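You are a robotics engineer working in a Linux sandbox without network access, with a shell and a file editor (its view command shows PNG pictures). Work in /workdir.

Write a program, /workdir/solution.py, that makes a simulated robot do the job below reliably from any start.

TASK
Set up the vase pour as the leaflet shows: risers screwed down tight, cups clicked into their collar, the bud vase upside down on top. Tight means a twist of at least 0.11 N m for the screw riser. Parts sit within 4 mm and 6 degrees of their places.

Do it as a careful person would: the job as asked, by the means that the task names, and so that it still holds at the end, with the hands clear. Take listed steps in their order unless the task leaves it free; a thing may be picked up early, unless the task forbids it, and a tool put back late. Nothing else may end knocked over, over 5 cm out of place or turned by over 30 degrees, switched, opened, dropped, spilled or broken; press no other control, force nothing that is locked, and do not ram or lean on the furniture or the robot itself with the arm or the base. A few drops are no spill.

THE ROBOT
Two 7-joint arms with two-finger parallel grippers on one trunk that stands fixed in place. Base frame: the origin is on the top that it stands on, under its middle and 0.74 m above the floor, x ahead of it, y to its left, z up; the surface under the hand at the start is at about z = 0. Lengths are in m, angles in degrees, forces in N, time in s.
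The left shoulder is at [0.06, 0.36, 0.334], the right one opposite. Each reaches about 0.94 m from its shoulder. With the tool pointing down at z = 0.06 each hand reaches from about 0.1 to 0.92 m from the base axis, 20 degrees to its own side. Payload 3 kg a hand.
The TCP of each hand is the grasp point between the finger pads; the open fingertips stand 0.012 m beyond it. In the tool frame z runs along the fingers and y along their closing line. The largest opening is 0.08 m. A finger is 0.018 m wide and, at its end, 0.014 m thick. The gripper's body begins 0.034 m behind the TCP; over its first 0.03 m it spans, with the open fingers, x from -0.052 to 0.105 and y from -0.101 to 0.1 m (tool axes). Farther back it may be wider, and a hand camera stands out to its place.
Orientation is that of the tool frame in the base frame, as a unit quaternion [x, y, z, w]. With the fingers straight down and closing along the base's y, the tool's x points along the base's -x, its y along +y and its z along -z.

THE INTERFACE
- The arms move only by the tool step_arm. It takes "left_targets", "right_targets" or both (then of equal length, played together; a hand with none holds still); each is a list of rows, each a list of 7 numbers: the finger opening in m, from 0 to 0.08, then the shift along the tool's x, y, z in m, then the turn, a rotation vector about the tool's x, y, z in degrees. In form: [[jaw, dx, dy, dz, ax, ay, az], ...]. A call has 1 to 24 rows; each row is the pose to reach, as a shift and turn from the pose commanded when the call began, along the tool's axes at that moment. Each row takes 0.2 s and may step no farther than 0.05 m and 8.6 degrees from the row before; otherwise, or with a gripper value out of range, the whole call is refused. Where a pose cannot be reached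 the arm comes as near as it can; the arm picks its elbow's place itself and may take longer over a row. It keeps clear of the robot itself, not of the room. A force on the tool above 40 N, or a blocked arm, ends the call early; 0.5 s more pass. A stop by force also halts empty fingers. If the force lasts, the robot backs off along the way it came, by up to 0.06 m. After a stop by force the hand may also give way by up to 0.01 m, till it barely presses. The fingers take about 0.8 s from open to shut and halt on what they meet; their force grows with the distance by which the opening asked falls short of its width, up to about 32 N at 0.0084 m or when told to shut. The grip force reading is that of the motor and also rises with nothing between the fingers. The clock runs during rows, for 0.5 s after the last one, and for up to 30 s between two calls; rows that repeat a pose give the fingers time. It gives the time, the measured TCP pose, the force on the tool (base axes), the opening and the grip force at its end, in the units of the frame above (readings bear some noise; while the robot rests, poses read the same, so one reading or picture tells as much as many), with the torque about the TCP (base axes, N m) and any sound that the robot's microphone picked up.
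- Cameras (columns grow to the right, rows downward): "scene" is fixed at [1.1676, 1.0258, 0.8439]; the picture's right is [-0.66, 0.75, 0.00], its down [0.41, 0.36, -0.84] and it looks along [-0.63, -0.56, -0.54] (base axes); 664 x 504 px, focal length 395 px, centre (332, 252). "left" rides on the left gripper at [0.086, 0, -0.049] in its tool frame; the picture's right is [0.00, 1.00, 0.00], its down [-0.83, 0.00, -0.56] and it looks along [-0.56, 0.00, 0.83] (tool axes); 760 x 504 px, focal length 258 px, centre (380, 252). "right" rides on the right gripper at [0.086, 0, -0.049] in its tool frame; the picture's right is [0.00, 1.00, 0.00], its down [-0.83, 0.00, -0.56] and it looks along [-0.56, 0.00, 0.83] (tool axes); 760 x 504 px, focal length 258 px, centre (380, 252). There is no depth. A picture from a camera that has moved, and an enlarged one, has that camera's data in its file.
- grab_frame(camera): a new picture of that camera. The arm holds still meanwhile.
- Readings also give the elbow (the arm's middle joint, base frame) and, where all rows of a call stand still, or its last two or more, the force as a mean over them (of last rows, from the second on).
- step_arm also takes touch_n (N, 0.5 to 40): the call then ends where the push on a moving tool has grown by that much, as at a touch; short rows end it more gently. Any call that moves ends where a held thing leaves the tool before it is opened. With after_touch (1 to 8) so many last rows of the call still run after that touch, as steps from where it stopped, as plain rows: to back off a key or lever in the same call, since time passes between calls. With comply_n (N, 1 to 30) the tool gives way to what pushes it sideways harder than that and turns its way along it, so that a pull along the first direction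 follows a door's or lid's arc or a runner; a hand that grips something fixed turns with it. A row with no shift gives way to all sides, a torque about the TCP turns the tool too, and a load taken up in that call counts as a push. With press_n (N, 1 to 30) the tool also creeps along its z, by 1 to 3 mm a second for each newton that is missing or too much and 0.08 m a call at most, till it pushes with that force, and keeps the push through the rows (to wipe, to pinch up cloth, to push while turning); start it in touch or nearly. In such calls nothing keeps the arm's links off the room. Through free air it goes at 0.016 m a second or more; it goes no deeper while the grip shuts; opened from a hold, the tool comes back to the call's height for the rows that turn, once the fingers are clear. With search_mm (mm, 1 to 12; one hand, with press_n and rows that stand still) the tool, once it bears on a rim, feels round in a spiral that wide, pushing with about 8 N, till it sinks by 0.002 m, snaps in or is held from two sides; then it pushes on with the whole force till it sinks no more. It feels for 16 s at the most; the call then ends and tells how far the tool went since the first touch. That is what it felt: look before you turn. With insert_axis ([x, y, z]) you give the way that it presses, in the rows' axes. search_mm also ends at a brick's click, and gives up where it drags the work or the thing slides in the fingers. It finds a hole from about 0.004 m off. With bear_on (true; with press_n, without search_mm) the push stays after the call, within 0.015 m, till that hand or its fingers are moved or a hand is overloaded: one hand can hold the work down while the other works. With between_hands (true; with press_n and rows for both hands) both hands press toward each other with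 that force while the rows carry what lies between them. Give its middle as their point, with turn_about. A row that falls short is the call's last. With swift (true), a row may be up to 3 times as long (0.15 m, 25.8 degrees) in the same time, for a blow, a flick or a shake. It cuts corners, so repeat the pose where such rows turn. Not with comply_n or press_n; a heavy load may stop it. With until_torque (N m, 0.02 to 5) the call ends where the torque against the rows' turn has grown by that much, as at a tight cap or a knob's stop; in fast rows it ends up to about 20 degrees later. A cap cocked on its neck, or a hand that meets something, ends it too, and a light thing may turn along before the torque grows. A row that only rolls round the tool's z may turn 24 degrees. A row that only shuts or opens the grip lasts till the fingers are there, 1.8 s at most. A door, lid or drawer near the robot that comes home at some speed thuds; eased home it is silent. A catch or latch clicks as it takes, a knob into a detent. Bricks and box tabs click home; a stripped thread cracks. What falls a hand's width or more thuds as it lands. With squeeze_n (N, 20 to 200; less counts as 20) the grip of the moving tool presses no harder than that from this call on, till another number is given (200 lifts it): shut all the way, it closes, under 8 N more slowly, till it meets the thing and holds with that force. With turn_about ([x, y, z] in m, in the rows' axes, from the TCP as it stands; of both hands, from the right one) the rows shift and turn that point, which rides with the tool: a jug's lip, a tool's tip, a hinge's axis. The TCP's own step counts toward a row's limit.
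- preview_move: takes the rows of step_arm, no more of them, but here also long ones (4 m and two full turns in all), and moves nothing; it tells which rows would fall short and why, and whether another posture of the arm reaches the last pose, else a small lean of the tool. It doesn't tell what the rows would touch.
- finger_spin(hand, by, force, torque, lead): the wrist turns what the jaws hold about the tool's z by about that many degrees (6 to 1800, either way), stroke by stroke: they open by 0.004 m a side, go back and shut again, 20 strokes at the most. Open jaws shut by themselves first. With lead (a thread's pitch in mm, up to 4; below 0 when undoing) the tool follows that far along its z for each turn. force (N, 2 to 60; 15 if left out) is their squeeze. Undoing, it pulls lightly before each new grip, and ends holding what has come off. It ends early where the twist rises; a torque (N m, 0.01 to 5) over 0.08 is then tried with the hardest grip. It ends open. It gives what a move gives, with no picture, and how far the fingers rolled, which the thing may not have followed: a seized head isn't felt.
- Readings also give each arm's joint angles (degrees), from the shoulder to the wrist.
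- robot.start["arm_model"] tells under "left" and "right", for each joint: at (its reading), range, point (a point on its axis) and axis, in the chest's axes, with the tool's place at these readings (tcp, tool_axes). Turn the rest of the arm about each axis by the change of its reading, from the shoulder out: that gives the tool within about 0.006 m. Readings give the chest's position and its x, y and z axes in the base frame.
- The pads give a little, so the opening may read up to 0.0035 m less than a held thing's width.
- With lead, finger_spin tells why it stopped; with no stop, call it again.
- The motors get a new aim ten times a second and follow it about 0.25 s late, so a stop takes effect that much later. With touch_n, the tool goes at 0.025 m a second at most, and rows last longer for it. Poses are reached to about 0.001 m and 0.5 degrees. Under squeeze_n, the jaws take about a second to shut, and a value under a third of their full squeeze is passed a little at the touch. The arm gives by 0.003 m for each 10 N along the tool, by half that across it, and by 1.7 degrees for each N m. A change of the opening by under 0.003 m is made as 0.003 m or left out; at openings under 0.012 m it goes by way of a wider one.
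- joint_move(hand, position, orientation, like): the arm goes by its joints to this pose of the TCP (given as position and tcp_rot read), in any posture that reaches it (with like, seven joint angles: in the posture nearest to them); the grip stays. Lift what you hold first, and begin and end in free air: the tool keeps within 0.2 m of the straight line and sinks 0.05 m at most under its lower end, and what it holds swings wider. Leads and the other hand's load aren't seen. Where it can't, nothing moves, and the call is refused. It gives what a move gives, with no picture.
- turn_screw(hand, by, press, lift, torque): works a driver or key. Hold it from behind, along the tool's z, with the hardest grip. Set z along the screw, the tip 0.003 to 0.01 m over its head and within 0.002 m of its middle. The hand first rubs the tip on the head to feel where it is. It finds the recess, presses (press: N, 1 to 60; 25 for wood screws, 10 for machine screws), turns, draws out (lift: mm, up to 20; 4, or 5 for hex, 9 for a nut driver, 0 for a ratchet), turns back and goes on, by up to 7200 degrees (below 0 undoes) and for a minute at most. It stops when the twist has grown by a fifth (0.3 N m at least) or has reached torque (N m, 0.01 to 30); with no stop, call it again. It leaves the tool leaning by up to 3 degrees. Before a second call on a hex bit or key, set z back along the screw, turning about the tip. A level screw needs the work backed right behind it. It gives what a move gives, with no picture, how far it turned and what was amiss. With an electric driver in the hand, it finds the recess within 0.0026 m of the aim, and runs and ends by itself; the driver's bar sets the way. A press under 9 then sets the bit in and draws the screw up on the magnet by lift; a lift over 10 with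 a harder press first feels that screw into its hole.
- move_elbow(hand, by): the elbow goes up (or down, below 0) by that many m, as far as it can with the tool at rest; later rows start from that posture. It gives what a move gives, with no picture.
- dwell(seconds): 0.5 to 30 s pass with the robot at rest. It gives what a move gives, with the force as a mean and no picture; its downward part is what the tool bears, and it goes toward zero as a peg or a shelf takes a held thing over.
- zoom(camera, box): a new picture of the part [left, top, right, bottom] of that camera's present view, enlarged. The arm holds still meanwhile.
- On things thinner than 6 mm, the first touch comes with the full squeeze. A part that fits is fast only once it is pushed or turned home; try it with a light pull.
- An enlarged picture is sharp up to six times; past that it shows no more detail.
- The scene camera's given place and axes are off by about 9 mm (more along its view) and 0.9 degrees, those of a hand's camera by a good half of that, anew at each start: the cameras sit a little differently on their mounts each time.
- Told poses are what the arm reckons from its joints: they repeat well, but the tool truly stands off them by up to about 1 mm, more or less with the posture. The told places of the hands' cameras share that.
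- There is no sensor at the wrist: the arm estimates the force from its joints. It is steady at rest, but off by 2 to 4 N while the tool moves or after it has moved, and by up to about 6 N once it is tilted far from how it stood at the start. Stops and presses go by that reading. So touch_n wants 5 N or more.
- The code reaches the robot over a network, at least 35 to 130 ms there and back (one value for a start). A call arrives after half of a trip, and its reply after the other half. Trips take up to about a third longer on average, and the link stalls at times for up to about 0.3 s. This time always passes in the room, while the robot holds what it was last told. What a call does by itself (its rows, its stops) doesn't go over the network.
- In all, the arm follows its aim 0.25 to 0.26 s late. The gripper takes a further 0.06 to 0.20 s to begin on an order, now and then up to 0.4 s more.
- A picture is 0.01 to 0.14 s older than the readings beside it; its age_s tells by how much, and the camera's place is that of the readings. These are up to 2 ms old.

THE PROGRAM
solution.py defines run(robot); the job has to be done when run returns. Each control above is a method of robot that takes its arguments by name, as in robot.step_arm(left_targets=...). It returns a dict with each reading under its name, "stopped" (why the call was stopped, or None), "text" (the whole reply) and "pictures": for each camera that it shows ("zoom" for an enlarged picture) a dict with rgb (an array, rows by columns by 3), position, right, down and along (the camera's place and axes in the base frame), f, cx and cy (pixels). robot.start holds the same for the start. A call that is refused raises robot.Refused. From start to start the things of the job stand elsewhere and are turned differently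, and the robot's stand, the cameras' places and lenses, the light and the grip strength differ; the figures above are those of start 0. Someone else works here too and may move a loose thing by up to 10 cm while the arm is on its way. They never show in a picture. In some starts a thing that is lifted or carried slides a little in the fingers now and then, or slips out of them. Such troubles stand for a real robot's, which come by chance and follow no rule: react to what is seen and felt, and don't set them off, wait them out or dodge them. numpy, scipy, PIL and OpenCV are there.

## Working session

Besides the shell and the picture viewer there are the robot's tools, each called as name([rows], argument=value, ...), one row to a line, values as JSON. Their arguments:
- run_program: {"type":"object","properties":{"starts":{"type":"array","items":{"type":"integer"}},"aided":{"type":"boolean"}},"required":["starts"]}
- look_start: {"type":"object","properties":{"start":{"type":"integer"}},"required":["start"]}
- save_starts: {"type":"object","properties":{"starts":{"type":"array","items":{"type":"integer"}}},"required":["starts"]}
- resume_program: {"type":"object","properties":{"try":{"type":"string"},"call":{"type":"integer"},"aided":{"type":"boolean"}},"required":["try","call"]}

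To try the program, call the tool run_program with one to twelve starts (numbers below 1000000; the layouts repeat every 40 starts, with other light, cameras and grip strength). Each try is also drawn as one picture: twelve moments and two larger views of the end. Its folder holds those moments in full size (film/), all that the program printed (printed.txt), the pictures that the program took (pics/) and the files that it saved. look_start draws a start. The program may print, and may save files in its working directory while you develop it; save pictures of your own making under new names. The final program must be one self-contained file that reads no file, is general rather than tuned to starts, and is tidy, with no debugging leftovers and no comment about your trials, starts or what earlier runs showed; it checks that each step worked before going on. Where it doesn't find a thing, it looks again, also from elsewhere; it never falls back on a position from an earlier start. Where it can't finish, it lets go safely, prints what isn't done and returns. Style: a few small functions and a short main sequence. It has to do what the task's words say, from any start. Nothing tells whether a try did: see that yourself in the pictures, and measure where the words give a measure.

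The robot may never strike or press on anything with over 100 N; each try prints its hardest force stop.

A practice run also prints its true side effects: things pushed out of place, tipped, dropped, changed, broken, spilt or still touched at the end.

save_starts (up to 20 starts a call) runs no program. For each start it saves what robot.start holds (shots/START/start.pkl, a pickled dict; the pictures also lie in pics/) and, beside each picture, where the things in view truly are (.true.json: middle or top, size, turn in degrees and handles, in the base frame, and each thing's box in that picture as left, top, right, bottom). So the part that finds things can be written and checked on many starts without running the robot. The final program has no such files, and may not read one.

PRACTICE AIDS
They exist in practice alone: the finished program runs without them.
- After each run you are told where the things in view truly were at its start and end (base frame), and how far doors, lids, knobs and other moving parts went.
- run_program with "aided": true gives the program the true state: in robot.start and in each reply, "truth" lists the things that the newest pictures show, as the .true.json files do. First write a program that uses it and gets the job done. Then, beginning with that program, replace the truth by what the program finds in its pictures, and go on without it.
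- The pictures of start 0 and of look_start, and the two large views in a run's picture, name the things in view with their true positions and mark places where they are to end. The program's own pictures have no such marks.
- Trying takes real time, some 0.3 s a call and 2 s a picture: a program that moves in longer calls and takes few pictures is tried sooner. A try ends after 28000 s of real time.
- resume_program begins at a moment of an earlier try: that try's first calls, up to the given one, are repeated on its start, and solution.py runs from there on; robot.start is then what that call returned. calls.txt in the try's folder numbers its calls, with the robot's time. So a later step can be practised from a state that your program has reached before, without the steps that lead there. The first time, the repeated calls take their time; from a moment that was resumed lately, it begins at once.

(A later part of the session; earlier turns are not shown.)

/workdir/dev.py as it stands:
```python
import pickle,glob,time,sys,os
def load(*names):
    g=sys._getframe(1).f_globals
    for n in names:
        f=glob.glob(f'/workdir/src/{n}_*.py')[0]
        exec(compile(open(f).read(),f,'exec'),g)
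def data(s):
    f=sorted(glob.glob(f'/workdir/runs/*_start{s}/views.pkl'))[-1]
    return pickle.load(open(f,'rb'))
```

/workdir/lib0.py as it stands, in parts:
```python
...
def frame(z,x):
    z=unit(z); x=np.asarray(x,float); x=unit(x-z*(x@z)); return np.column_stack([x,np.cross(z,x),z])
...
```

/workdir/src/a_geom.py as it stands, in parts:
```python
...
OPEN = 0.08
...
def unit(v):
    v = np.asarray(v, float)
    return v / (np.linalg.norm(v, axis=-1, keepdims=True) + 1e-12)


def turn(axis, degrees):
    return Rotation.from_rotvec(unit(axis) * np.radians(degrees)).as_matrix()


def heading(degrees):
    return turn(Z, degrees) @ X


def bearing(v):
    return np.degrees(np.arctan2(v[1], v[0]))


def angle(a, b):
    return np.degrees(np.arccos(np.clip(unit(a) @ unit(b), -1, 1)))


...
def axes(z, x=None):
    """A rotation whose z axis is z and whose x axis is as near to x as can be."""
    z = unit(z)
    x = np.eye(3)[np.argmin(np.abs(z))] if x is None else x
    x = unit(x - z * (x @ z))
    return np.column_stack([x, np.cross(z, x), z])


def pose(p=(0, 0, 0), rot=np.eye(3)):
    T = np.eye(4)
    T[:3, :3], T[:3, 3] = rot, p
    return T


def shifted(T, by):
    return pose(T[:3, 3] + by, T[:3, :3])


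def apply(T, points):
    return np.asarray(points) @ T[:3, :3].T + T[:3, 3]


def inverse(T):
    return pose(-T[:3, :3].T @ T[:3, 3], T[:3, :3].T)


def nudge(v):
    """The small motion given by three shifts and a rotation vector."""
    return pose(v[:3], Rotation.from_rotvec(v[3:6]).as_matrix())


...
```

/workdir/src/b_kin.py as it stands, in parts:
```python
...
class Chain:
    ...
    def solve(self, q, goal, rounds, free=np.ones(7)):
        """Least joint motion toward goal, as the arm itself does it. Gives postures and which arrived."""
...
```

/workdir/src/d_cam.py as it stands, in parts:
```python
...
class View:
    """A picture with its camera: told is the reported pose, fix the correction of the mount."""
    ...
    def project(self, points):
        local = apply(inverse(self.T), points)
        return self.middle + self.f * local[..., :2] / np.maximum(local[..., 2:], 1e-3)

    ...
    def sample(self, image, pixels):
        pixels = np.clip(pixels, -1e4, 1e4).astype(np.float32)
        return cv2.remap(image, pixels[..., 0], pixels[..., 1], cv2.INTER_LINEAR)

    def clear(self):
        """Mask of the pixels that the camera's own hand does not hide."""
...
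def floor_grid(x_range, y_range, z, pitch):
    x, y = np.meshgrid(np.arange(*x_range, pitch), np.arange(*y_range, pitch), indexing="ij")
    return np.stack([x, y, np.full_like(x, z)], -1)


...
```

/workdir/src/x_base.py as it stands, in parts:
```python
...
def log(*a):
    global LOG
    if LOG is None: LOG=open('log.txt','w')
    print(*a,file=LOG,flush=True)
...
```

```bash
cd /workdir && cat > t.py <<'EOF'
from dev import *
load('a','b','c','d')
fixes=pickle.load(open('fixes.pkl','rb'))
for s in range(12):
    out,truth,start=data(s)
    tr={t['name']+('R' if t['name']=='parts board' and t['centre'][1]<0 else ''):t for t in truth if t['centre'][2]>-0.1}
    for side in('right','left'):
        V=[View.of(p,fixes[s,side],OPEN) for sd,tag,p in out if sd==side and tag!='zoom']
        def col(P):
            o=[]
            for v in V:
                u=v.project(P); ok=v.sample(v.clear(),u[None])[0]>0
                o.append(v.sample(v.rgb,u[None])[0][ok])
            return np.median(np.vstack(o),0)
        rng=np.random.default_rng(0)
        def box(t,z,f=0.8):
            return np.r_[t['centre'][:2],z]+(rng.uniform(-.5,.5,(200,3))*f*np.r_[t['size'][:2],0])@turn(Z,t['yaw']).T
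        c=np.array(tr['drip pan']['centre'])
        tab=col(np.c_[rng.uniform(0.35,0.7,500),rng.uniform(-0.5,0.5,500),np.zeros(500)])
        R=[tab,col(box(tr['parts boardR'],0.009)),col(box(tr['white canvas'],0.053)),col(box(tr['drip pan'],0.006))]
        print(s,side[0],*['%s %.2f %.2f |'%(r.astype(int),np.log(r[0]/r[1]),np.log(r[1]/r[2])) for r in R])
for t in truth: print({k:v for k,v in t.items() if k in('name','size','tilt','foot_top_z')})
EOF
python3 t.py
```

```text
0 r [131 110  92] 0.17 0.18 | [132 110  80] 0.18 0.32 | [218 219 219] -0.00 0.00 | [183 180 195] 0.02 -0.08 |
0 l [134 113  93] 0.17 0.19 | [129 109  76] 0.17 0.36 | [232 234 234] -0.01 0.00 | [161 158 173] 0.02 -0.09 |
1 r [97 85 72] 0.13 0.17 | [111  93  70] 0.18 0.28 | [193 204 205] -0.06 -0.00 | [139 145 159] -0.04 -0.09 |
1 l [117  94  76] 0.22 0.21 | [126  93  60] 0.30 0.43 | [224 217 209] 0.03 0.04 | [148 134 144] 0.10 -0.07 |
2 r [140 116  87] 0.19 0.29 | [143 118  75] 0.19 0.45 | [235 233 221] 0.01 0.05 | [220 213 208] 0.03 0.02 |
2 l [146 120  92] 0.20 0.27 | [144 118  73] 0.20 0.48 | [245 241 234] 0.02 0.03 | [185 163 165] 0.13 -0.01 |
3 r [121 106  86] 0.13 0.21 | [134 115  80] 0.15 0.36 | [213 224 218] -0.05 0.03 | [210 217 224] -0.03 -0.03 |
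3 l [152 134 111] 0.13 0.19 | [167 139  98] 0.18 0.35 | [254 255 254] -0.00 0.00 | [193 185 200] 0.04 -0.08 |
4 r [143 120  90] 0.18 0.29 | [167 141  95] 0.17 0.39 | [238 240 224] -0.01 0.07 | [237 236 232] 0.00 0.02 |
4 l [126 105  80] 0.18 0.27 | [146 122  79] 0.18 0.43 | [216 218 206] -0.01 0.06 | [167 155 156] 0.07 -0.01 |
5 r [126 101  77] 0.22 0.27 | [151 122  82] 0.21 0.40 | [209 202 188] 0.03 0.07 | [173 164 161] 0.05 0.02 |
5 l [127 106  82] 0.18 0.26 | [143 118  76] 0.19 0.44 | [215 210 196] 0.02 0.07 | [144 128 130] 0.11 -0.01 |
6 r [144 121  96] 0.17 0.23 | [153 123  84] 0.22 0.38 | [254 254 248] 0.00 0.02 | [185 184 186] 0.01 -0.01 |
6 l [131 109  84] 0.18 0.26 | [141 101  63] 0.33 0.47 | [230 231 213] -0.00 0.08 | [154 139 138] 0.10 0.01 |
7 r [104  93  77] 0.11 0.19 | [122 106  76] 0.14 0.33 | [192 202 199] -0.05 0.01 | [176 177 187] -0.01 -0.05 |
7 l [128 112  94] 0.13 0.18 | [151 127  91] 0.17 0.33 | [229 235 229] -0.03 0.03 | [167 150 164] 0.11 -0.09 |
8 r [109  96  74] 0.13 0.26 | [126 111  74] 0.13 0.41 | [191 202 187] -0.06 0.08 | [186 190 189] -0.02 0.01 |
8 l [112  93  71] 0.19 0.27 | [132 109  70] 0.19 0.44 | [191 189 174] 0.01 0.08 | [142 125 123] 0.13 0.01 |
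9 r [146 120  94] 0.20 0.24 | [172 141  96] 0.20 0.38 | [254 254 252] 0.00 0.01 | [230 227 225] 0.01 0.01 |
9 l [139 115  90] 0.19 0.25 | [165 135  88] 0.20 0.42 | [244 248 235] -0.02 0.05 | [184 164 165] 0.11 -0.01 |
10 r [144 111  85] 0.26 0.27 | [160 126  85] 0.24 0.39 | [254 246 229] 0.03 0.07 | [183 168 164] 0.09 0.02 |
10 l [132 104  81] 0.24 0.25 | [145 115  75] 0.23 0.43 | [229 220 207] 0.04 0.06 | [144 124 125] 0.15 -0.00 |
11 r [144 116  93] 0.22 0.22 | [155 119  85] 0.26 0.34 | [239 234 227] 0.02 0.03 | [176 163 169] 0.08 -0.04 |
11 l [177 146 122] 0.19 0.18 | [202 159 113] 0.24 0.34 | [255 255 255] 0.00 0.00 | [191 167 177] 0.13 -0.06 |
{'name': 'drip pan', 'size': [0.27, 0.215, 0.028], 'tilt': 0, 'foot_top_z': [0.0, 0.028]}
{'name': 'white canvas', 'size': [0.203, 0.152, 0.017], 'tilt': 0, 'foot_top_z': [0.036, 0.053]}
{'name': 'pocket level', 'size': [0.1, 0.016, 0.028], 'tilt': 0, 'foot_top_z': [0.009, 0.037]}
{'name': 'wide cup', 'size': [0.07, 0.07, 0.075], 'tilt': 0, 'foot_top_z': [0.009, 0.084]}
{'name': 'bud vase', 'size': [0.058, 0.058, 0.104], 'tilt': 0, 'foot_top_z': [0.009, 0.113]}
{'name': 'screw riser', 'size': [0.036, 0.034, 0.045], 'tilt': 90, 'foot_top_z': [0.009, 0.043]}
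{'name': 'screw riser', 'size': [0.036, 0.034, 0.045], 'tilt': 90, 'foot_top_z': [0.009, 0.043]}
{'name': 'screw riser', 'size': [0.036, 0.034, 0.045], 'tilt': 90, 'foot_top_z': [0.009, 0.043]}
{'name': 'screw riser', 'size': [0.036, 0.034, 0.045], 'tilt': 90, 'foot_top_z': [0.009, 0.043]}
{'name': 'cup collar', 'size': [0.056, 0.056, 0.025], 'tilt': 0, 'foot_top_z': [0.009, 0.034]}
{'name': 'slim cup', 'size': [0.038, 0.036, 0.115], 'tilt': 89, 'foot_top_z': [0.006, 0.045]}
{'name': 'parts board', 'size': [0.22, 0.29, 0.009], 'tilt': 0, 'foot_top_z': [0.0, 0.009]}
{'name': 'paint-stained t-shirt'}
{'name': 'parts board', 'size': [0.22, 0.29, 0.049], 'tilt': 0, 'foot_top_z': [0.0, 0.049]}
{'name': 'leaflet', 'size': [0.42, 0.193, 0.265], 'tilt': 0, 'foot_top_z': [0.0, 0.265]}
{'name': 'teal poured disc', 'size': [0.03, 0.03, 0.007], 'tilt': 0, 'foot_top_z': [-0.204, -0.197]}
```

```bash
cd /workdir && cat > t.py <<'EOF'
from dev import *
load('a','b','c','d')
fixes=pickle.load(open('fixes.pkl','rb'))
rows=[]
for s,side,k in ((1,'left',5),(6,'right',5),(3,'left',7),(10,'right',7)):
    out,truth,start=data(s)
    V=[View.of(p,fixes[s,side],OPEN) for sd,tag,p in out if sd==side and tag!='zoom']
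    g=floor_grid((0.35,0.7),(-0.5,0.5),0,0.01)
    tab=np.median(np.vstack([v.sample(v.rgb,v.project(g))[v.sample(v.clear(),v.project(g))>0] for v in V]),0)
    v=V[k]
    im=cv2.GaussianBlur(v.rgb.astype(np.float32),(0,0),0.6)*(np.array([132,110,87])/tab).astype(np.float32)+6
    L=np.log(im); a=L[...,0]-L[...,1]; b=L[...,1]-L[...,2]
    def show(x,lo,hi): return cv2.applyColorMap(np.clip((x-lo)/(hi-lo)*255,0,255).astype(np.uint8),cv2.COLORMAP_TURBO)
    rows.append(np.hstack([np.clip(im[...,::-1],0,255).astype(np.uint8),show(a,-0.4,0.8),show(b,-0.3,0.6)])[:380])
cv2.imwrite('m.png',cv2.resize(np.vstack(rows),None,fx=0.8,fy=0.8,interpolation=cv2.INTER_AREA))
EOF
python3 t.py
```

```text
(no output)
```

View /workdir/m.png

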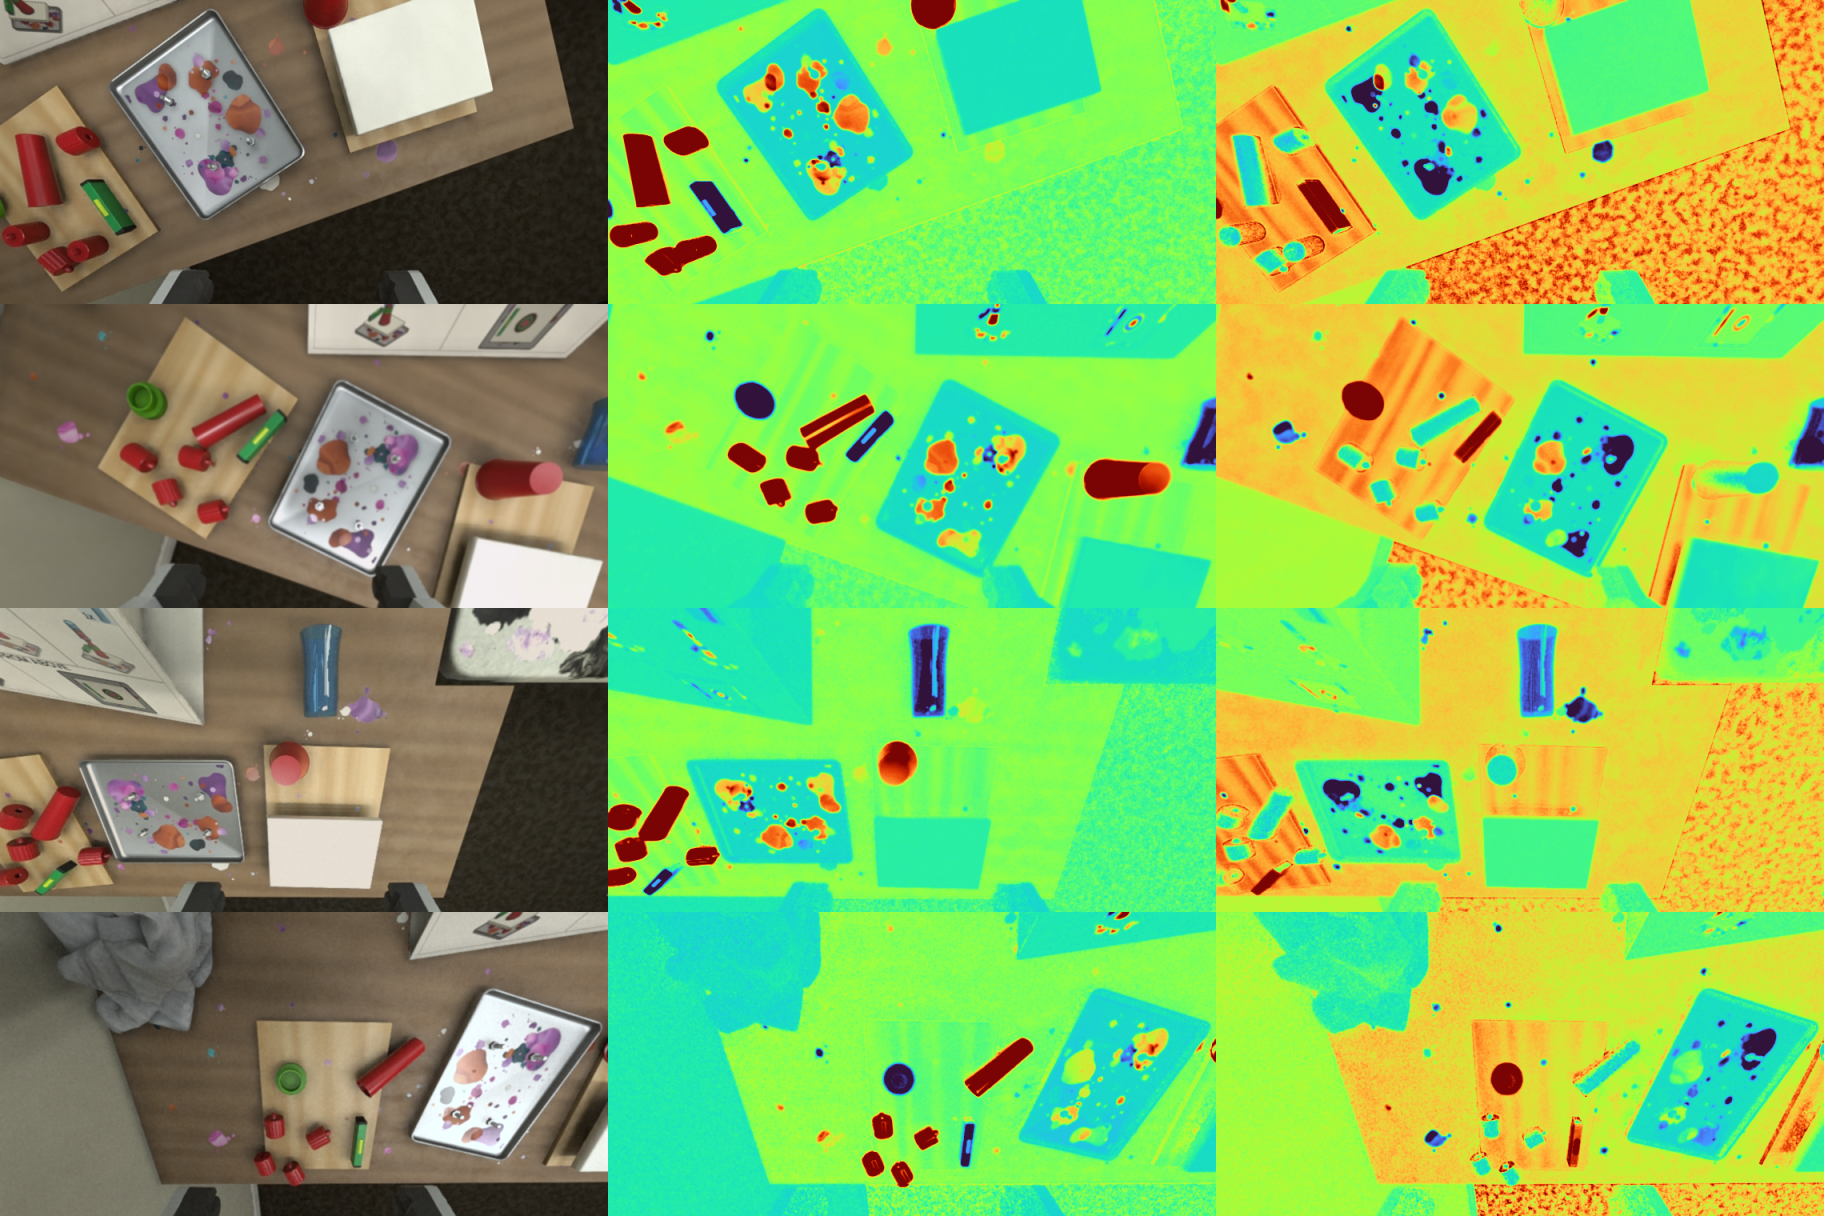

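```bash
cd /workdir && cat > src/c_shape.py <<'EOF'


# ---------------------------------------------------------------- shapes

CORNERS = np.array([[x, y, z] for x in (-1, 1) for y in (-1, 1) for z in (-1, 1)], float)


def lathed(*profile):
    """The pieces of a round thing, from (height, radius) pairs in mm."""
    return [np.array([[z0, 0, 0, r0], [z1, 0, 0, r1]]) / 1000
            for (z0, r0), (z1, r1) in zip(profile, profile[1:]) if z1 > z0]


def slab(*sections):
    """The pieces of a boxy thing, from (height, length, width, corner radius) sections in mm."""
    rows = np.array([[z, length / 2 - r, width / 2 - r, r] for z, length, width, r in sections]) / 1000
    return [rows[k:k + 2] for k in range(len(rows) - 1) if rows[k + 1, 0] > rows[k, 0]]


class Kind:
    """A shape as a stack of tapering pieces along z, with its origin at half height."""

    def __init__(self, name, paint, pieces):
        self.name, self.paint, self.height = name, paint, pieces[-1][1, 0]
        self.pieces = [piece - [self.height / 2, 0, 0, 0] for piece in pieces]
        self.round = not pieces[0][0, 1]
        around = np.array([heading(a) for a in np.arange(11.25, 360, 22.5)])
        self.skin = np.vstack([np.sign(around) * [x, y, 0] * share + r * around + z * Z
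                               for low, high in self.pieces
                               for z, x, y, r in np.linspace(low, high, 2 + int((high[0] - low[0]) / 0.02))
                               for share in ([1] if self.round else [1, np.abs(around) / np.abs(around).max(1, keepdims=True)])])
        self.reach = np.linalg.norm(self.skin, axis=1).max()

    def distance(self, p):
        """Signed distance of points, given in the thing's own frame, from its surface."""
        best = np.inf
        for low, high in self.pieces:
            x, y, r = (np.interp(p[..., 2], (low[0], high[0]), (low[k], high[k])) for k in (1, 2, 3))
            side = corner_distance(np.abs(p[..., 0]) - x, np.abs(p[..., 1]) - y) - r
            best = np.minimum(best, corner_distance(side, np.maximum(low[0] - p[..., 2], p[..., 2] - high[0])))
        return best


def corner_distance(a, b):
    return np.sqrt(np.maximum(a, 0) ** 2 + np.maximum(b, 0) ** 2) + np.minimum(np.maximum(a, b), 0)


@dataclass(eq=False)
class Thing:
    kind: Kind
    T: np.ndarray

    @property
    def middle(self):
        return self.T[:3, 3]

    @property
    def axis(self):
        return self.T[:3, 2]

    @property
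    def skin(self):
        return apply(self.T, self.kind.skin)

    def distance(self, points):
        return self.kind.distance(apply(inverse(self.T), points))


RISER = Kind("riser", "red", lathed((0, 17.5), (35, 17.5), (35, 5.5), (45, 5)))
SLIM = Kind("slim cup", "red", lathed((0, 15.5), (115, 18.5)))
WIDE = Kind("wide cup", "red", lathed((0, 35), (75, 23)))
COLLAR = Kind("collar", "green", lathed((0, 28), (14, 28), (14, 19.5), (25, 19.5)))
VASE = Kind("vase", "blue", lathed((0, 25), (40, 25), (75, 25), (104, 29)))
LEVEL = Kind("level", "level", slab((0, 100, 16, 0), (26, 100, 16, 0)))
CANVAS = Kind("canvas", "grey", slab((0, 203, 152, 0), (17, 203, 152, 0)))
PAN = Kind("pan", "grey", slab((0, 250, 195, 10), (20, 270, 215, 15)))


def finger_boxes(jaw):
    """Middles and half sizes of the boxes that hold the fingers, in the tool frame."""
    links = [(0.007, 0.003, 0.007, 0.009), (0.012, -0.012, 0.007, 0.007), (0.017, -0.022, 0.008, 0.006),
             (0.019, -0.034, 0.009, 0.008)]
    return [(np.array([0, side * (jaw / 2 + y), z]), np.array([0.0095, dy, dz]))
            for side in (-1, 1) for y, z, dy, dz in links]
EOF
cat > src/e_see.py <<'EOF'


# ---------------------------------------------------------------- seeing

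def paint_masks(rgb):
    """Which pixels of a white-balanced picture show which paint."""
    image = np.log(cv2.GaussianBlur(rgb.astype(np.float32), (0, 0), 0.7) + 6)
    warm, yellow, light = image[..., 0] - image[..., 1], image[..., 1] - image[..., 2], image[..., 1]
    green = (warm < -0.06) & (yellow > 0.12)
    return {"red": warm > 0.5,
            "green": green,
            "blue": (warm < -0.07) & (yellow < 0.03),
            "level": green | ((light < np.log(62)) & (warm + yellow < 0.3)),
            "grey": warm + yellow < 0.22}


def outline(view, paint):
    """Rays through the outline of a paint's patches: eye, direction, outward normal and arc of each."""
    mask = view.masks[paint].astype(np.uint8)
    inside = cv2.erode(view.clear(), np.ones((7, 7)), borderValue=0)
    found = [np.zeros((0, 10))]
    for contour in cv2.findContours(mask, cv2.RETR_EXTERNAL, cv2.CHAIN_APPROX_NONE)[0]:
        pixels = contour[:, 0]
        if len(pixels) > 30:
            chord = (np.roll(pixels, -3, 0) - np.roll(pixels, 3, 0)) / 6
            out = unit(chord[:, ::-1] * [-1, 1])
            edge = pixels + 0.45 * out
            rays = view.rays(edge)
            normals = unit(view.rays(edge + out) - rays)
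            along = unit(view.rays(edge + chord) - rays)
            normals = unit(normals - along * np.sum(normals * along, 1, keepdims=True))
            arcs = np.linalg.norm(view.rays(edge + chord) - rays, axis=1, keepdims=True)
            found.append(np.hstack([np.tile(view.eye, (len(rays), 1)), rays, normals, arcs])[inside[pixels[:, 1], pixels[:, 0]] > 0])
    return np.vstack(found)


def grazes(thing, rays):
    """For outline rays: their nearest point to the thing, and their gap to it (large if it faces away)."""
    eyes, directions, normals = rays[:, :3], rays[:, 3:6], rays[:, 6:9]
    points = eyes + directions * np.sum((thing.middle - eyes) * directions, 1, keepdims=True)
    for span, count in ((1, 21), (0.1, 7), (0.025, 7)):
        along = points[:, None] + directions[:, None] * np.linspace(-span, span, count)[:, None] * thing.kind.reach
        gaps = thing.distance(along)
        points = along[np.arange(len(rays)), gaps.argmin(1)]
    facing = thing.distance(points + 0.004 * normals) - thing.distance(points - 0.004 * normals) > 0.002
    return points, np.where(facing, gaps.min(1), 1)


def rays_near(thing, rays, most):
    off = np.linalg.norm(np.cross(thing.middle - rays[:, :3], rays[:, 3:6]), axis=1)
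    near = rays[off < thing.kind.reach + 0.015]
    stride = 1 + len(near) // most
    return near[::stride] * np.r_[np.ones(9), stride]


def fit(thing, rays, free=np.eye(6), scales=(8, 6, 4, 3, 2, 1.5, 1, 1)):
    """Moves a thing, by the motions in free, till the outline rays graze it."""
    for scale in np.array(scales) / 1000:
        near = rays_near(thing, rays, 300 if scale > 0.0015 else 900)
        points, gaps = grazes(thing, near)
        J = np.hstack([near[:, 6:9], np.cross(points - thing.middle, near[:, 6:9])])
        weights = 1 / (1 + (gaps / scale) ** 2) ** 2
        damping = np.diag([1, 1, 1] + [thing.kind.reach ** 2] * 3)
        v = free.T @ np.linalg.solve(free @ (J.T * weights @ J + damping) @ free.T, free @ (J.T @ (weights * gaps)))
        thing = Thing(thing.kind, pose(thing.middle + v[:3], nudge(v)[:3, :3] @ thing.T[:3, :3]))
    return thing
EOF
cat > t.py <<'EOF'
from dev import *
load('a','b','c','d','e')
fixes=pickle.load(open('fixes.pkl','rb'))
def views(s):
    out,truth,start=data(s); R=[]
    for side in('right','left'):
        V=[(tag,View.of(p,fixes[s,side],OPEN)) for sd,tag,p in out if sd==side]
        g=floor_grid((0.35,0.7),(-0.5,0.5),0,0.01)
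        tab=np.median(np.vstack([v.sample(v.rgb,v.project(g))[v.sample(v.clear(),v.project(g))>0] for t,v in V if t=='cal']),0)
        for tag,v in V:
            v.masks=paint_masks(v.rgb*(np.array([132,110,87])/tab)); v.tag=tag; v.side=side; R.append(v)
    return R,[t for t in truth if t['centre'][2]>-0.1]
def draw(v,th,im,col=(0,255,255)):
    h,w=im.shape[:2]
    for lo,hi in th.kind.pieces:
        ar=np.array([heading(a) for a in np.arange(2.5,360,5)])
        P=np.vstack([np.sign(ar)*[x,y,0]+r*ar+z*Z for z,x,y,r in(lo,hi)])
        u=v.project(apply(th.T,P)); cv2.polylines(im,[cv2.convexHull((u*16).astype(np.int32))],True,col,1,cv2.LINE_AA,4)
K={k.name:k for k in(RISER,SLIM,WIDE,COLLAR,VASE,LEVEL,CANVAS,PAN)}
NAMES={'screw riser':RISER,'slim cup':SLIM,'wide cup':WIDE,'cup collar':COLLAR,'bud vase':VASE,'pocket level':LEVEL,'white canvas':CANVAS,'drip pan':PAN}
if __name__=='__main__':
  for s in range(4):
    V,truth=views(s)
    for t in truth:
        if t['name'] in NAMES: print(s,t)
EOF
python3 t.py | cut -c1-170 | head -24; cp t.py tv.py
```

```text
0 {'name': 'drip pan', 'centre': [0.529, 0.01, 0.014], 'size': [0.27, 0.215, 0.028], 'yaw': -153.0, 'tilt': 0, 'foot_top_z': [0.0, 0.028]}
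0 {'name': 'white canvas', 'centre': [0.583, 0.303, 0.045], 'size': [0.203, 0.152, 0.017], 'yaw': 88.0, 'tilt': 0, 'foot_top_z': [0.036, 0.053]}
0 {'name': 'pocket level', 'centre': [0.6, -0.212, 0.023], 'size': [0.1, 0.016, 0.028], 'yaw': -173.0, 'tilt': 0, 'foot_top_z': [0.009, 0.037]}
0 {'name': 'wide cup', 'centre': [0.395, 0.333, 0.047], 'size': [0.07, 0.07, 0.075], 'yaw': -55.0, 'tilt': 0, 'foot_top_z': [0.009, 0.084]}
0 {'name': 'bud vase', 'centre': [0.377, 0.509, 0.027], 'size': [0.058, 0.058, 0.104], 'yaw': -168.0, 'tilt': 88, 'foot_top_z': [-0.016, 0.069]}
0 {'name': 'screw riser', 'centre': [0.679, -0.376, 0.026], 'size': [0.036, 0.034, 0.045], 'yaw': -74.0, 'tilt': 90, 'foot_top_z': [0.009, 0.043]}
0 {'name': 'screw riser', 'centre': [0.662, -0.277, 0.026], 'size': [0.036, 0.034, 0.045], 'yaw': 133.0, 'tilt': 90, 'foot_top_z': [0.009, 0.043]}
0 {'name': 'screw riser', 'centre': [0.571, -0.392, 0.026], 'size': [0.036, 0.034, 0.045], 'yaw': 23.0, 'tilt': 90, 'foot_top_z': [0.009, 0.043]}
0 {'name': 'screw riser', 'centre': [0.591, -0.274, 0.026], 'size': [0.036, 0.034, 0.045], 'yaw': 149.0, 'tilt': 90, 'foot_top_z': [0.009, 0.043]}
0 {'name': 'cup collar', 'centre': [0.472, -0.364, 0.022], 'size': [0.056, 0.056, 0.025], 'yaw': 97.0, 'tilt': 0, 'foot_top_z': [0.009, 0.034]}
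0 {'name': 'slim cup', 'centre': [0.511, -0.241, 0.026], 'size': [0.038, 0.036, 0.115], 'yaw': 176.0, 'tilt': 89, 'foot_top_z': [0.006, 0.045]}
1 {'name': 'drip pan', 'centre': [0.457, 0.027, 0.014], 'size': [0.27, 0.215, 0.028], 'yaw': -167.0, 'tilt': 0, 'foot_top_z': [0.0, 0.028]}
1 {'name': 'white canvas', 'centre': [0.497, 0.344, 0.045], 'size': [0.203, 0.152, 0.017], 'yaw': 88.0, 'tilt': 0, 'foot_top_z': [0.036, 0.053]}
1 {'name': 'pocket level', 'centre': [0.532, -0.183, 0.023], 'size': [0.1, 0.016, 0.028], 'yaw': -169.0, 'tilt': 0, 'foot_top_z': [0.009, 0.037]}
1 {'name': 'wide cup', 'centre': [0.356, 0.268, 0.047], 'size': [0.07, 0.07, 0.075], 'yaw': -174.0, 'tilt': 0, 'foot_top_z': [0.009, 0.084]}
1 {'name': 'bud vase', 'centre': [0.334, 0.379, 0.061], 'size': [0.058, 0.058, 0.104], 'yaw': 11.0, 'tilt': 0, 'foot_top_z': [0.009, 0.113]}
1 {'name': 'screw riser', 'centre': [0.592, -0.302, 0.026], 'size': [0.036, 0.034, 0.045], 'yaw': 114.0, 'tilt': 90, 'foot_top_z': [0.009, 0.043]}
1 {'name': 'screw riser', 'centre': [0.585, -0.244, 0.032], 'size': [0.036, 0.034, 0.045], 'yaw': 101.0, 'tilt': 0, 'foot_top_z': [0.009, 0.054]}
1 {'name': 'screw riser', 'centre': [0.526, -0.332, 0.032], 'size': [0.036, 0.034, 0.045], 'yaw': 101.0, 'tilt': 0, 'foot_top_z': [0.009, 0.054]}
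1 {'name': 'screw riser', 'centre': [0.418, -0.185, 0.026], 'size': [0.036, 0.034, 0.045], 'yaw': 2.0, 'tilt': 90, 'foot_top_z': [0.009, 0.043]}
1 {'name': 'cup collar', 'centre': [0.454, -0.391, 0.021], 'size': [0.056, 0.056, 0.025], 'yaw': -75.0, 'tilt': 19, 'foot_top_z': [-0.001, 0.042]}
1 {'name': 'slim cup', 'centre': [0.438, -0.266, 0.026], 'size': [0.038, 0.036, 0.115], 'yaw': 77.0, 'tilt': 89, 'foot_top_z': [0.006, 0.045]}
2 {'name': 'drip pan', 'centre': [0.572, 0.057, 0.014], 'size': [0.27, 0.215, 0.028], 'yaw': 4.0, 'tilt': 0, 'foot_top_z': [0.0, 0.028]}
2 {'name': 'white canvas', 'centre': [0.634, 0.35, 0.045], 'size': [0.203, 0.152, 0.017], 'yaw': 89.0, 'tilt': 0, 'foot_top_z': [0.036, 0.053]}
```

```bash
cd /workdir && python3 - <<'EOF'
import re
s=open('src/e_see.py').read()
s=s.replace('''            arcs = np.linalg.norm(view.rays(edge + chord) - rays, axis=1, keepdims=True)
            found.append(np.hstack([np.tile(view.eye, (len(rays), 1)), rays, normals, arcs])[inside[pixels[:, 1], pixels[:, 0]] > 0])
''','''            table = np.column_stack([np.tile(view.eye, (len(rays), 1)), rays, normals, np.full(len(rays), 1 / view.f)])
            found.append(table[inside[pixels[:, 1], pixels[:, 0]] > 0])
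''')
s+='''

def support(thing, views, rays):
    """The share of a thing's outline that the views bear out."""
    expected = 1e-3
    for view in views:
        drawn = np.zeros(view.rgb.shape[:2], np.uint8)
        hull = cv2.convexHull(np.clip(view.project(thing.skin), -4000, 4000).astype(np.int32))
        expected += np.sum(cv2.polylines(drawn, [hull], True, 1) & view.clear()) / view.f
    near = rays_near(thing, rays, 1500)
    return np.sum(near[:, 9] * np.exp(-(grazes(thing, near)[1] / (0.0014 + 0.006 * thing.kind.reach)) ** 2)) / expected


def occupied(views, paint, grid):
    """How surely each point of a grid lies in something of this paint."""
    votes, voters = 0, 0
    for view in views:
        pixels = view.project(grid)
        sees = view.sample(view.clear(), pixels).astype(np.float32)
        votes, voters = votes + sees * view.sample(view.masks[paint].astype(np.float32), pixels), voters + sees
    return (votes / np.maximum(voters, 1)) ** 3 * (voters >= 2)


def resting(kind, ground):
    """The poses in which a kind of thing can rest above the origin."""
    if kind.round:
        turns = [axes(Z), axes(-Z)][:1 if kind is RISER else 2] + [axes(heading(a)) for a in range(0, 360, 20)]
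    else:
        turns = [turn(Z, a) @ turn(X, roll) for a in range(0, 180, 6) for roll in ((0, 90) if kind is LEVEL else (0,))]
    return [pose(Z * (ground - (kind.skin @ rot[2]).min()), rot) for rot in turns]


def search(kind, count, views, known, ground=0.006, free=np.eye(6)):
    """Finds up to count things of a kind anywhere on the table, apart from the known ones."""
    z = ground + min(0.016, 0.7 * kind.height)
    grid = floor_grid((0.05, 0.9), (-0.66, 0.66), z, 0.003)
    taken = occupied(views, kind.paint, grid)
    rays = np.vstack([outline(view, kind.paint) for view in views])
    span = 0.003 * (int(kind.reach / 0.003) + 4.5)
    patch = floor_grid((-span + 0.0015, span), (-span + 0.0015, span), z, 0.003)
    rests, scores = resting(kind, ground), []
    for T in rests:
        gap = Thing(kind, T).distance(patch)
        core, halo = gap < 0, (gap > 0.003) & (gap < 0.012)
        scores.append(cv2.filter2D(taken, -1, core / core.sum() - 0.6 * halo / halo.sum(), borderType=cv2.BORDER_CONSTANT))
    scores, found = np.array(scores), []
    for thing in known:
        scores[:, thing.distance(grid) < 0.004] = 0
    for _ in range(count + 5):
        _, row, col = np.unravel_index(scores.argmax(), scores.shape)
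        window = np.s_[max(row - 4, 0):row + 5, max(col - 4, 0):col + 5]
        local = scores[(slice(None), *window)].reshape(len(rests), -1)
        if len(found) == count or local.max() < 0.3:
            break
        starts = [shifted(rests[k], grid[window].reshape(-1, 3)[local[k].argmax()] * [1, 1, 0])
                  for k in np.argsort(-local.max(1))[:10] if local[k].max() > 0.75 * local.max()]
        fits = [fit(Thing(kind, T), rays, free) for T in starts]
        backing = [support(thing, views, rays) for thing in fits]
        best = fits[np.argmax(backing)]
        best.backing = sorted(backing)[::-1]; best.score = local.max()
        scores[:, np.linalg.norm(grid - grid[row, col], axis=2) < max(0.015, 0.4 * kind.reach)] = 0
        if max(backing) > 0.4 and all(thing.distance(best.middle) > 0.004 for thing in [*known, *found]):
            found.append(best)
            scores[:, best.distance(grid) < 0.004] = 0
    return found
'''
open('src/e_see.py','w').write(s)
EOF
cat > t.py <<'EOF'
exec(open('tv.py').read().split("if __name__")[0])
FLAT=np.eye(6)[[0,1,5]]
res={}
for s in map(int,sys.argv[1:]):
    V,truth=views(s)
    R=[v for v in V if v.side=='right' and v.tag=='sur']; L=[v for v in V if v.side=='left' and v.tag=='sur']
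    known=[]
    for kind,n,vs,kw in((PAN,1,R+L,dict(ground=0,free=FLAT)),(CANVAS,1,L,dict(ground=0.036)),(WIDE,1,L,{}),(VASE,1,L,{}),(SLIM,1,R,{}),(RISER,4,R,{}),(COLLAR,1,R,{}),(LEVEL,1,R,{})):
        t0=time.time(); F=search(kind,n,vs,known,**kw); dt=time.time()-t0; known+=F
        T=[t for t in truth if NAMES.get(t['name']) is kind]
        if len(F)<n: print(s,kind.name,'MISSING',len(F))
        for f in F:
            t=min(T,key=lambda t:np.linalg.norm(t['centre']-f.middle))
            print(s,kind.name,'t%.1f'%dt,'err',np.round((f.middle-t['centre'])*1000,1),'tilt %.0f/%d'%(angle(f.axis,Z),t['tilt']),'yaw %.1f/%d'%(bearing(f.axis if kind.round else f.T[:3,0]),t['yaw']),'sc %.2f'%f.score,np.round(f.backing[:10:2],2))
    pickle.dump([(k.kind.name,k.T) for k in known],open(f'found{s}.pkl','wb'))
EOF
python3 t.py 0 1 2
```

```text
0 pan t0.3 err [-1.1 -1.5 -4. ] tilt 0/0 yaw 26.3/-153 sc 0.72 [0.5  0.46 0.34]
0 canvas t0.3 err [-0.3  1.4  2.4] tilt 0/0 yaw 88.4/88 sc 0.97 [0.92 0.92 0.92]
0 wide cup t0.3 err [-4.1  0.5 -2.3] tilt 2/0 yaw -161.0/-55 sc 0.91 [0.72 0.37 0.29 0.27 0.19]
0 vase t0.2 err [-3.   1.5  0.1] tilt 88/88 yaw 102.2/-168 sc 0.90 [0.66 0.64]
0 slim cup t0.3 err [0.  1.5 2.3] tilt 89/89 yaw 85.7/176 sc 0.75 [0.78 0.6  0.16]
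0 riser t0.6 err [-0.3 -1.3  4.2] tilt 90/90 yaw -67.8/23 sc 0.90 [0.81 0.8  0.73 0.72 0.46]
0 riser t0.6 err [0.1 0.1 5. ] tilt 87/90 yaw 42.9/133 sc 0.87 [0.77 0.76 0.68 0.68 0.42]
0 riser t0.6 err [0.3 0.2 4.7] tilt 85/90 yaw 59.8/149 sc 0.86 [0.74 0.74 0.7  0.7  0.47]
0 riser t0.6 err [-0.3 -0.3  5.6] tilt 92/90 yaw -163.6/-74 sc 0.82 [0.7  0.6  0.59 0.37 0.35]
0 collar t0.3 err [-1.4  0.8  3.3] tilt 11/0 yaw 166.1/97 sc 1.00 [0.86 0.6  0.45 0.43 0.43]
0 level t0.5 err [ 0.5 -0.6  5.3] tilt 3/0 yaw 7.1/-173 sc 0.86 [0.64 0.64]
1 pan t0.2 err [ 0.6  0.1 -4. ] tilt 0/0 yaw 12.5/-167 sc 0.77 [0.7  0.68]
1 canvas t0.3 err [-0.1  0.4  0.6] tilt 1/0 yaw 87.5/88 sc 0.96 [0.9 0.9 0.9]
1 wide cup t0.3 err [0.8 0.5 0.5] tilt 1/0 yaw 43.1/-174 sc 0.82 [0.87 0.31 0.3  0.22 0.15]
1 vase MISSING 0
1 slim cup t0.3 err [ 0.1  0.7 -1.6] tilt 88/89 yaw -12.7/77 sc 0.80 [0.76 0.62 0.09]
1 riser t0.6 err [-0.4  0.2  0.3] tilt 1/0 yaw -85.1/101 sc 0.92 [0.78 0.44 0.42 0.39 0.36]
1 riser t0.6 err [ 0.  -0.   0.4] tilt 1/0 yaw -140.8/101 sc 0.90 [0.72 0.45 0.37 0.37 0.35]
1 riser t0.6 err [-0.1  0.8  0.4] tilt 90/90 yaw 23.4/114 sc 0.89 [0.77 0.68 0.62 0.48 0.38]
1 riser t0.6 err [0.7 0.8 0.8] tilt 92/90 yaw -89.4/2 sc 0.87 [0.83 0.76 0.74 0.51 0.34]
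1 collar t0.3 err [-0.3 -0.1 -0.4] tilt 15/19 yaw -81.5/-75 sc 1.00 [0.9  0.6  0.5  0.43 0.39]
1 level t0.5 err [1.7 0.6 0.6] tilt 4/0 yaw 11.3/-169 sc 0.92 [0.73 0.72 0.38]
2 pan t0.3 err [ 0.5  1.  -4. ] tilt 0/0 yaw 4.2/4 sc 0.75 [0.65 0.64]
2 canvas t0.3 err [-0.6  1.5  1.9] tilt 1/0 yaw 89.7/89 sc 0.99 [0.88 0.88 0.88]
2 wide cup t0.3 err [-2.3 -0.3 -2.1] tilt 2/0 yaw -86.7/-171 sc 0.82 [0.59 0.28 0.25 0.21 0.16]
2 vase t0.2 err [-3.9 -0.5  3. ] tilt 2/0 yaw -9.4/-143 sc 0.70 [0.71]
2 slim cup t0.2 err [-1.   1.1  0.2] tilt 2/0 yaw -62.3/95 sc 0.79 [0.6]
2 riser t0.6 err [-1.  -0.7  1.2] tilt 1/0 yaw -64.1/95 sc 0.94 [0.83 0.46 0.44 0.44 0.42]
2 riser t0.6 err [-1.1  0.4  1.4] tilt 88/90 yaw 120.6/-149 sc 0.94 [0.78 0.68 0.68 0.5  0.36]
2 riser t0.6 err [-0.5  0.1  2. ] tilt 91/90 yaw 135.0/-135 sc 0.89 [0.75 0.66 0.59 0.38 0.34]
2 riser t0.6 err [-1.1  0.5  1.3] tilt 91/90 yaw 5.3/95 sc 0.89 [0.81 0.8  0.68 0.44 0.3 ]
2 collar t0.3 err [ 0.1  1.9 -0.3] tilt 17/0 yaw 70.3/6 sc 1.00 [0.8  0.46 0.43 0.43 0.37]
2 level t0.5 err [-0.4  0.4  1. ] tilt 2/0 yaw 76.3/77 sc 0.88 [0.72 0.72]
```

```bash
cd /workdir && cat > t2.py <<'EOF'
exec(open('tv.py').read().split("if __name__")[0])
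s=int(sys.argv[1])
V,truth=views(s)
F=[Thing(K[n],T) for n,T in pickle.load(open(f'found{s}.pkl','rb'))]
FLAT=np.eye(6)[[0,1]]
for v in V:
    if v.side!='right': continue
    o=[]
    for f in F:
        if f.kind not in(RISER,COLLAR,SLIM): continue
        t=min([t for t in truth if NAMES.get(t['name']) is f.kind],key=lambda t:np.linalg.norm(t['centre']-f.middle))
        g=Thing(f.kind,pose(t['centre'],f.T[:3,:3])); u=v.project(g.middle)
        if not(20<u[0]<740 and 20<u[1]<330): continue
        rays=outline(v,f.kind.paint); h=fit(g,rays,FLAT)
        near=rays_near(h,rays,900); gp=grazes(h,near)[1]; gp=gp[np.abs(gp)<0.003]
        o.append('%s d%s g%.1f'%(u.astype(int),np.round(v.project(h.middle)-u,1),np.median(gp)*1000))
    print(v.tag,np.round(v.eye,2),*o)
EOF
python3 t2.py 0; python3 t2.py 1
```

```text
cal [0.57 0.01 0.3 ] [670 241] d[ 4.2 -0.7] g0.4 [639 303] d[4.1 0.4] g0.2
cal [0.51 0.08 0.29] [464  96] d[-0.2 -0. ] g-0.5 [367  50] d[-0.6 -2.8] g0.2 [414  64] d[-0.1 -2.7] g-0.0 [510  44] d[ 1.2 -1.7] g-0.3
cal [ 0.44 -0.17  0.29] [257  44] d[-1.2 -1.5] g-0.3 [107 107] d[-4.4 -0.5] g0.5 [159  62] d[-3.7 -1.9] g0.4
cal [0.52 0.01 0.3 ]
cal [ 0.47 -0.05  0.36] [229 239] d[-0.5  0.1] g-0.4 [120 285] d[-4.4  0.1] g0.7 [210 299] d[-2.8  0.9] g-0.0 [132 209] d[-3.1 -1.3] g-0.3
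sur [ 0.59 -0.14  0.37] [327 135] d[-0.1 -0.7] g-0.4 [199 140] d[-3.3 -1.8] g0.6 [265 238] d[-1.9  0.1] g0.3 [283 187] d[-1.9 -0.6] g0.1 [189 225] d[-3.3 -0.3] g0.9 [245  71] d[-1.  -2.6] g-0.1
sur [ 0.61 -0.44  0.37] [534 142] d[ 3.2 -0.4] g-0.5 [414 191] d[-0.2 -0.4] g0.4 [500 260] d[2. 1.] g-0.1 [505 206] d[2.1 0.3] g0.2 [425 273] d[0.5 0.6] g0.2 [437 111] d[ 1.5 -2.2] g-0.1
sur [ 0.39 -0.32  0.37] [434 235] d[1.3 0.5] g-0.5 [331 273] d[-1.4  0.6] g0.4 [405 322] d[0.6 2. ] g0.0 [408 284] d[0.6 1.5] g-0.1 [346 207] d[ 0.3 -0.6] g-0.0
zoom [ 0.39 -0.32  0.37] [184 257] d[-1.7  4.6] g0.6
zoom [ 0.39 -0.32  0.37] [376 282] d[ 1.4 -4.1] g-0.2
zoom [ 0.39 -0.32  0.37] [379 281] d[5.9 2.4] g-0.2
cal [0.56 0.01 0.3 ] [609 290] d[-0.2  0.4] g0.1 [654 300] d[-0.6  0.4] g-0.2
cal [0.51 0.09 0.29] [516  92] d[-0.1  0.5] g-0.7 [466  39] d[ 0.6 -0.4] g0.0 [409  71] d[ 0.4 -0.1] g-0.1 [416  46] d[ 0.6 -0.8] g-0.0 [520 142] d[-0.4  0.5] g0.4 [519  33] d[0.2 0.5] g-0.2
cal [ 0.44 -0.17  0.3 ] [196  85] d[-0.1 -0.1] g0.0 [394  40] d[0.1 2. ] g0.5
cal [ 0.52 -0.    0.3 ] [146 329] d[ 1.5 -0.6] g-0.8 [187 268] d[ 1.3 -0.3] g0.3
cal [ 0.48 -0.05  0.36] [205 174] d[0.7 0.1] g-0.7 [158 245] d[-0.4 -0.2] g-0.2 [231 289] d[-0.7 -0.2] g-0.1 [191 293] d[ 0.2 -0.5] g0.4 [269 158] d[0.7 0.5] g0.1 [111 188] d[ 0.2 -0.5] g-0.1
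sur [ 0.6  -0.14  0.37] [328  65] d[0.8 0.6] g-0.6 [255 113] d[ 0.  -0.5] g-0.3 [307 183] d[-0.3 -0.3] g-0.4 [264 173] d[ 0.5 -0.2] g0.2 [394  73] d[0.5 0.6] g0.1 [230  43] d[ 0.1 -0.3] g0.1
sur [ 0.62 -0.44  0.37] [514  78] d[0.2 0.7] g-0.8 [462 148] d[ 0.4 -0.4] g-0.3 [527 195] d[0.5 0. ] g-0.6 [481 201] d[0.6 0.1] g0.2 [578  61] d[1.1 0.1] g-0.1 [415  92] d[-0.1  0.1] g-0.3
sur [ 0.4  -0.32  0.38] [418 176] d[0.4 0.6] g-0.9 [369 239] d[-0.  0.] g-0.7 [427 275] d[0.  0.4] g-0.6 [389 278] d[0.7 0.2] g-0.3 [480 160] d[0.8 0.6] g-0.0 [326 188] d[ 0.  -0.3] g-0.2
zoom [ 0.4  -0.32  0.38]
zoom [ 0.4  -0.32  0.38] [378 250] d[ 2.3 -1.7] g-0.6
zoom [ 0.4  -0.32  0.38] [377 251] d[1.8 1.7] g-0.5 [691 171] d[2.3 3.5] g0.4
```

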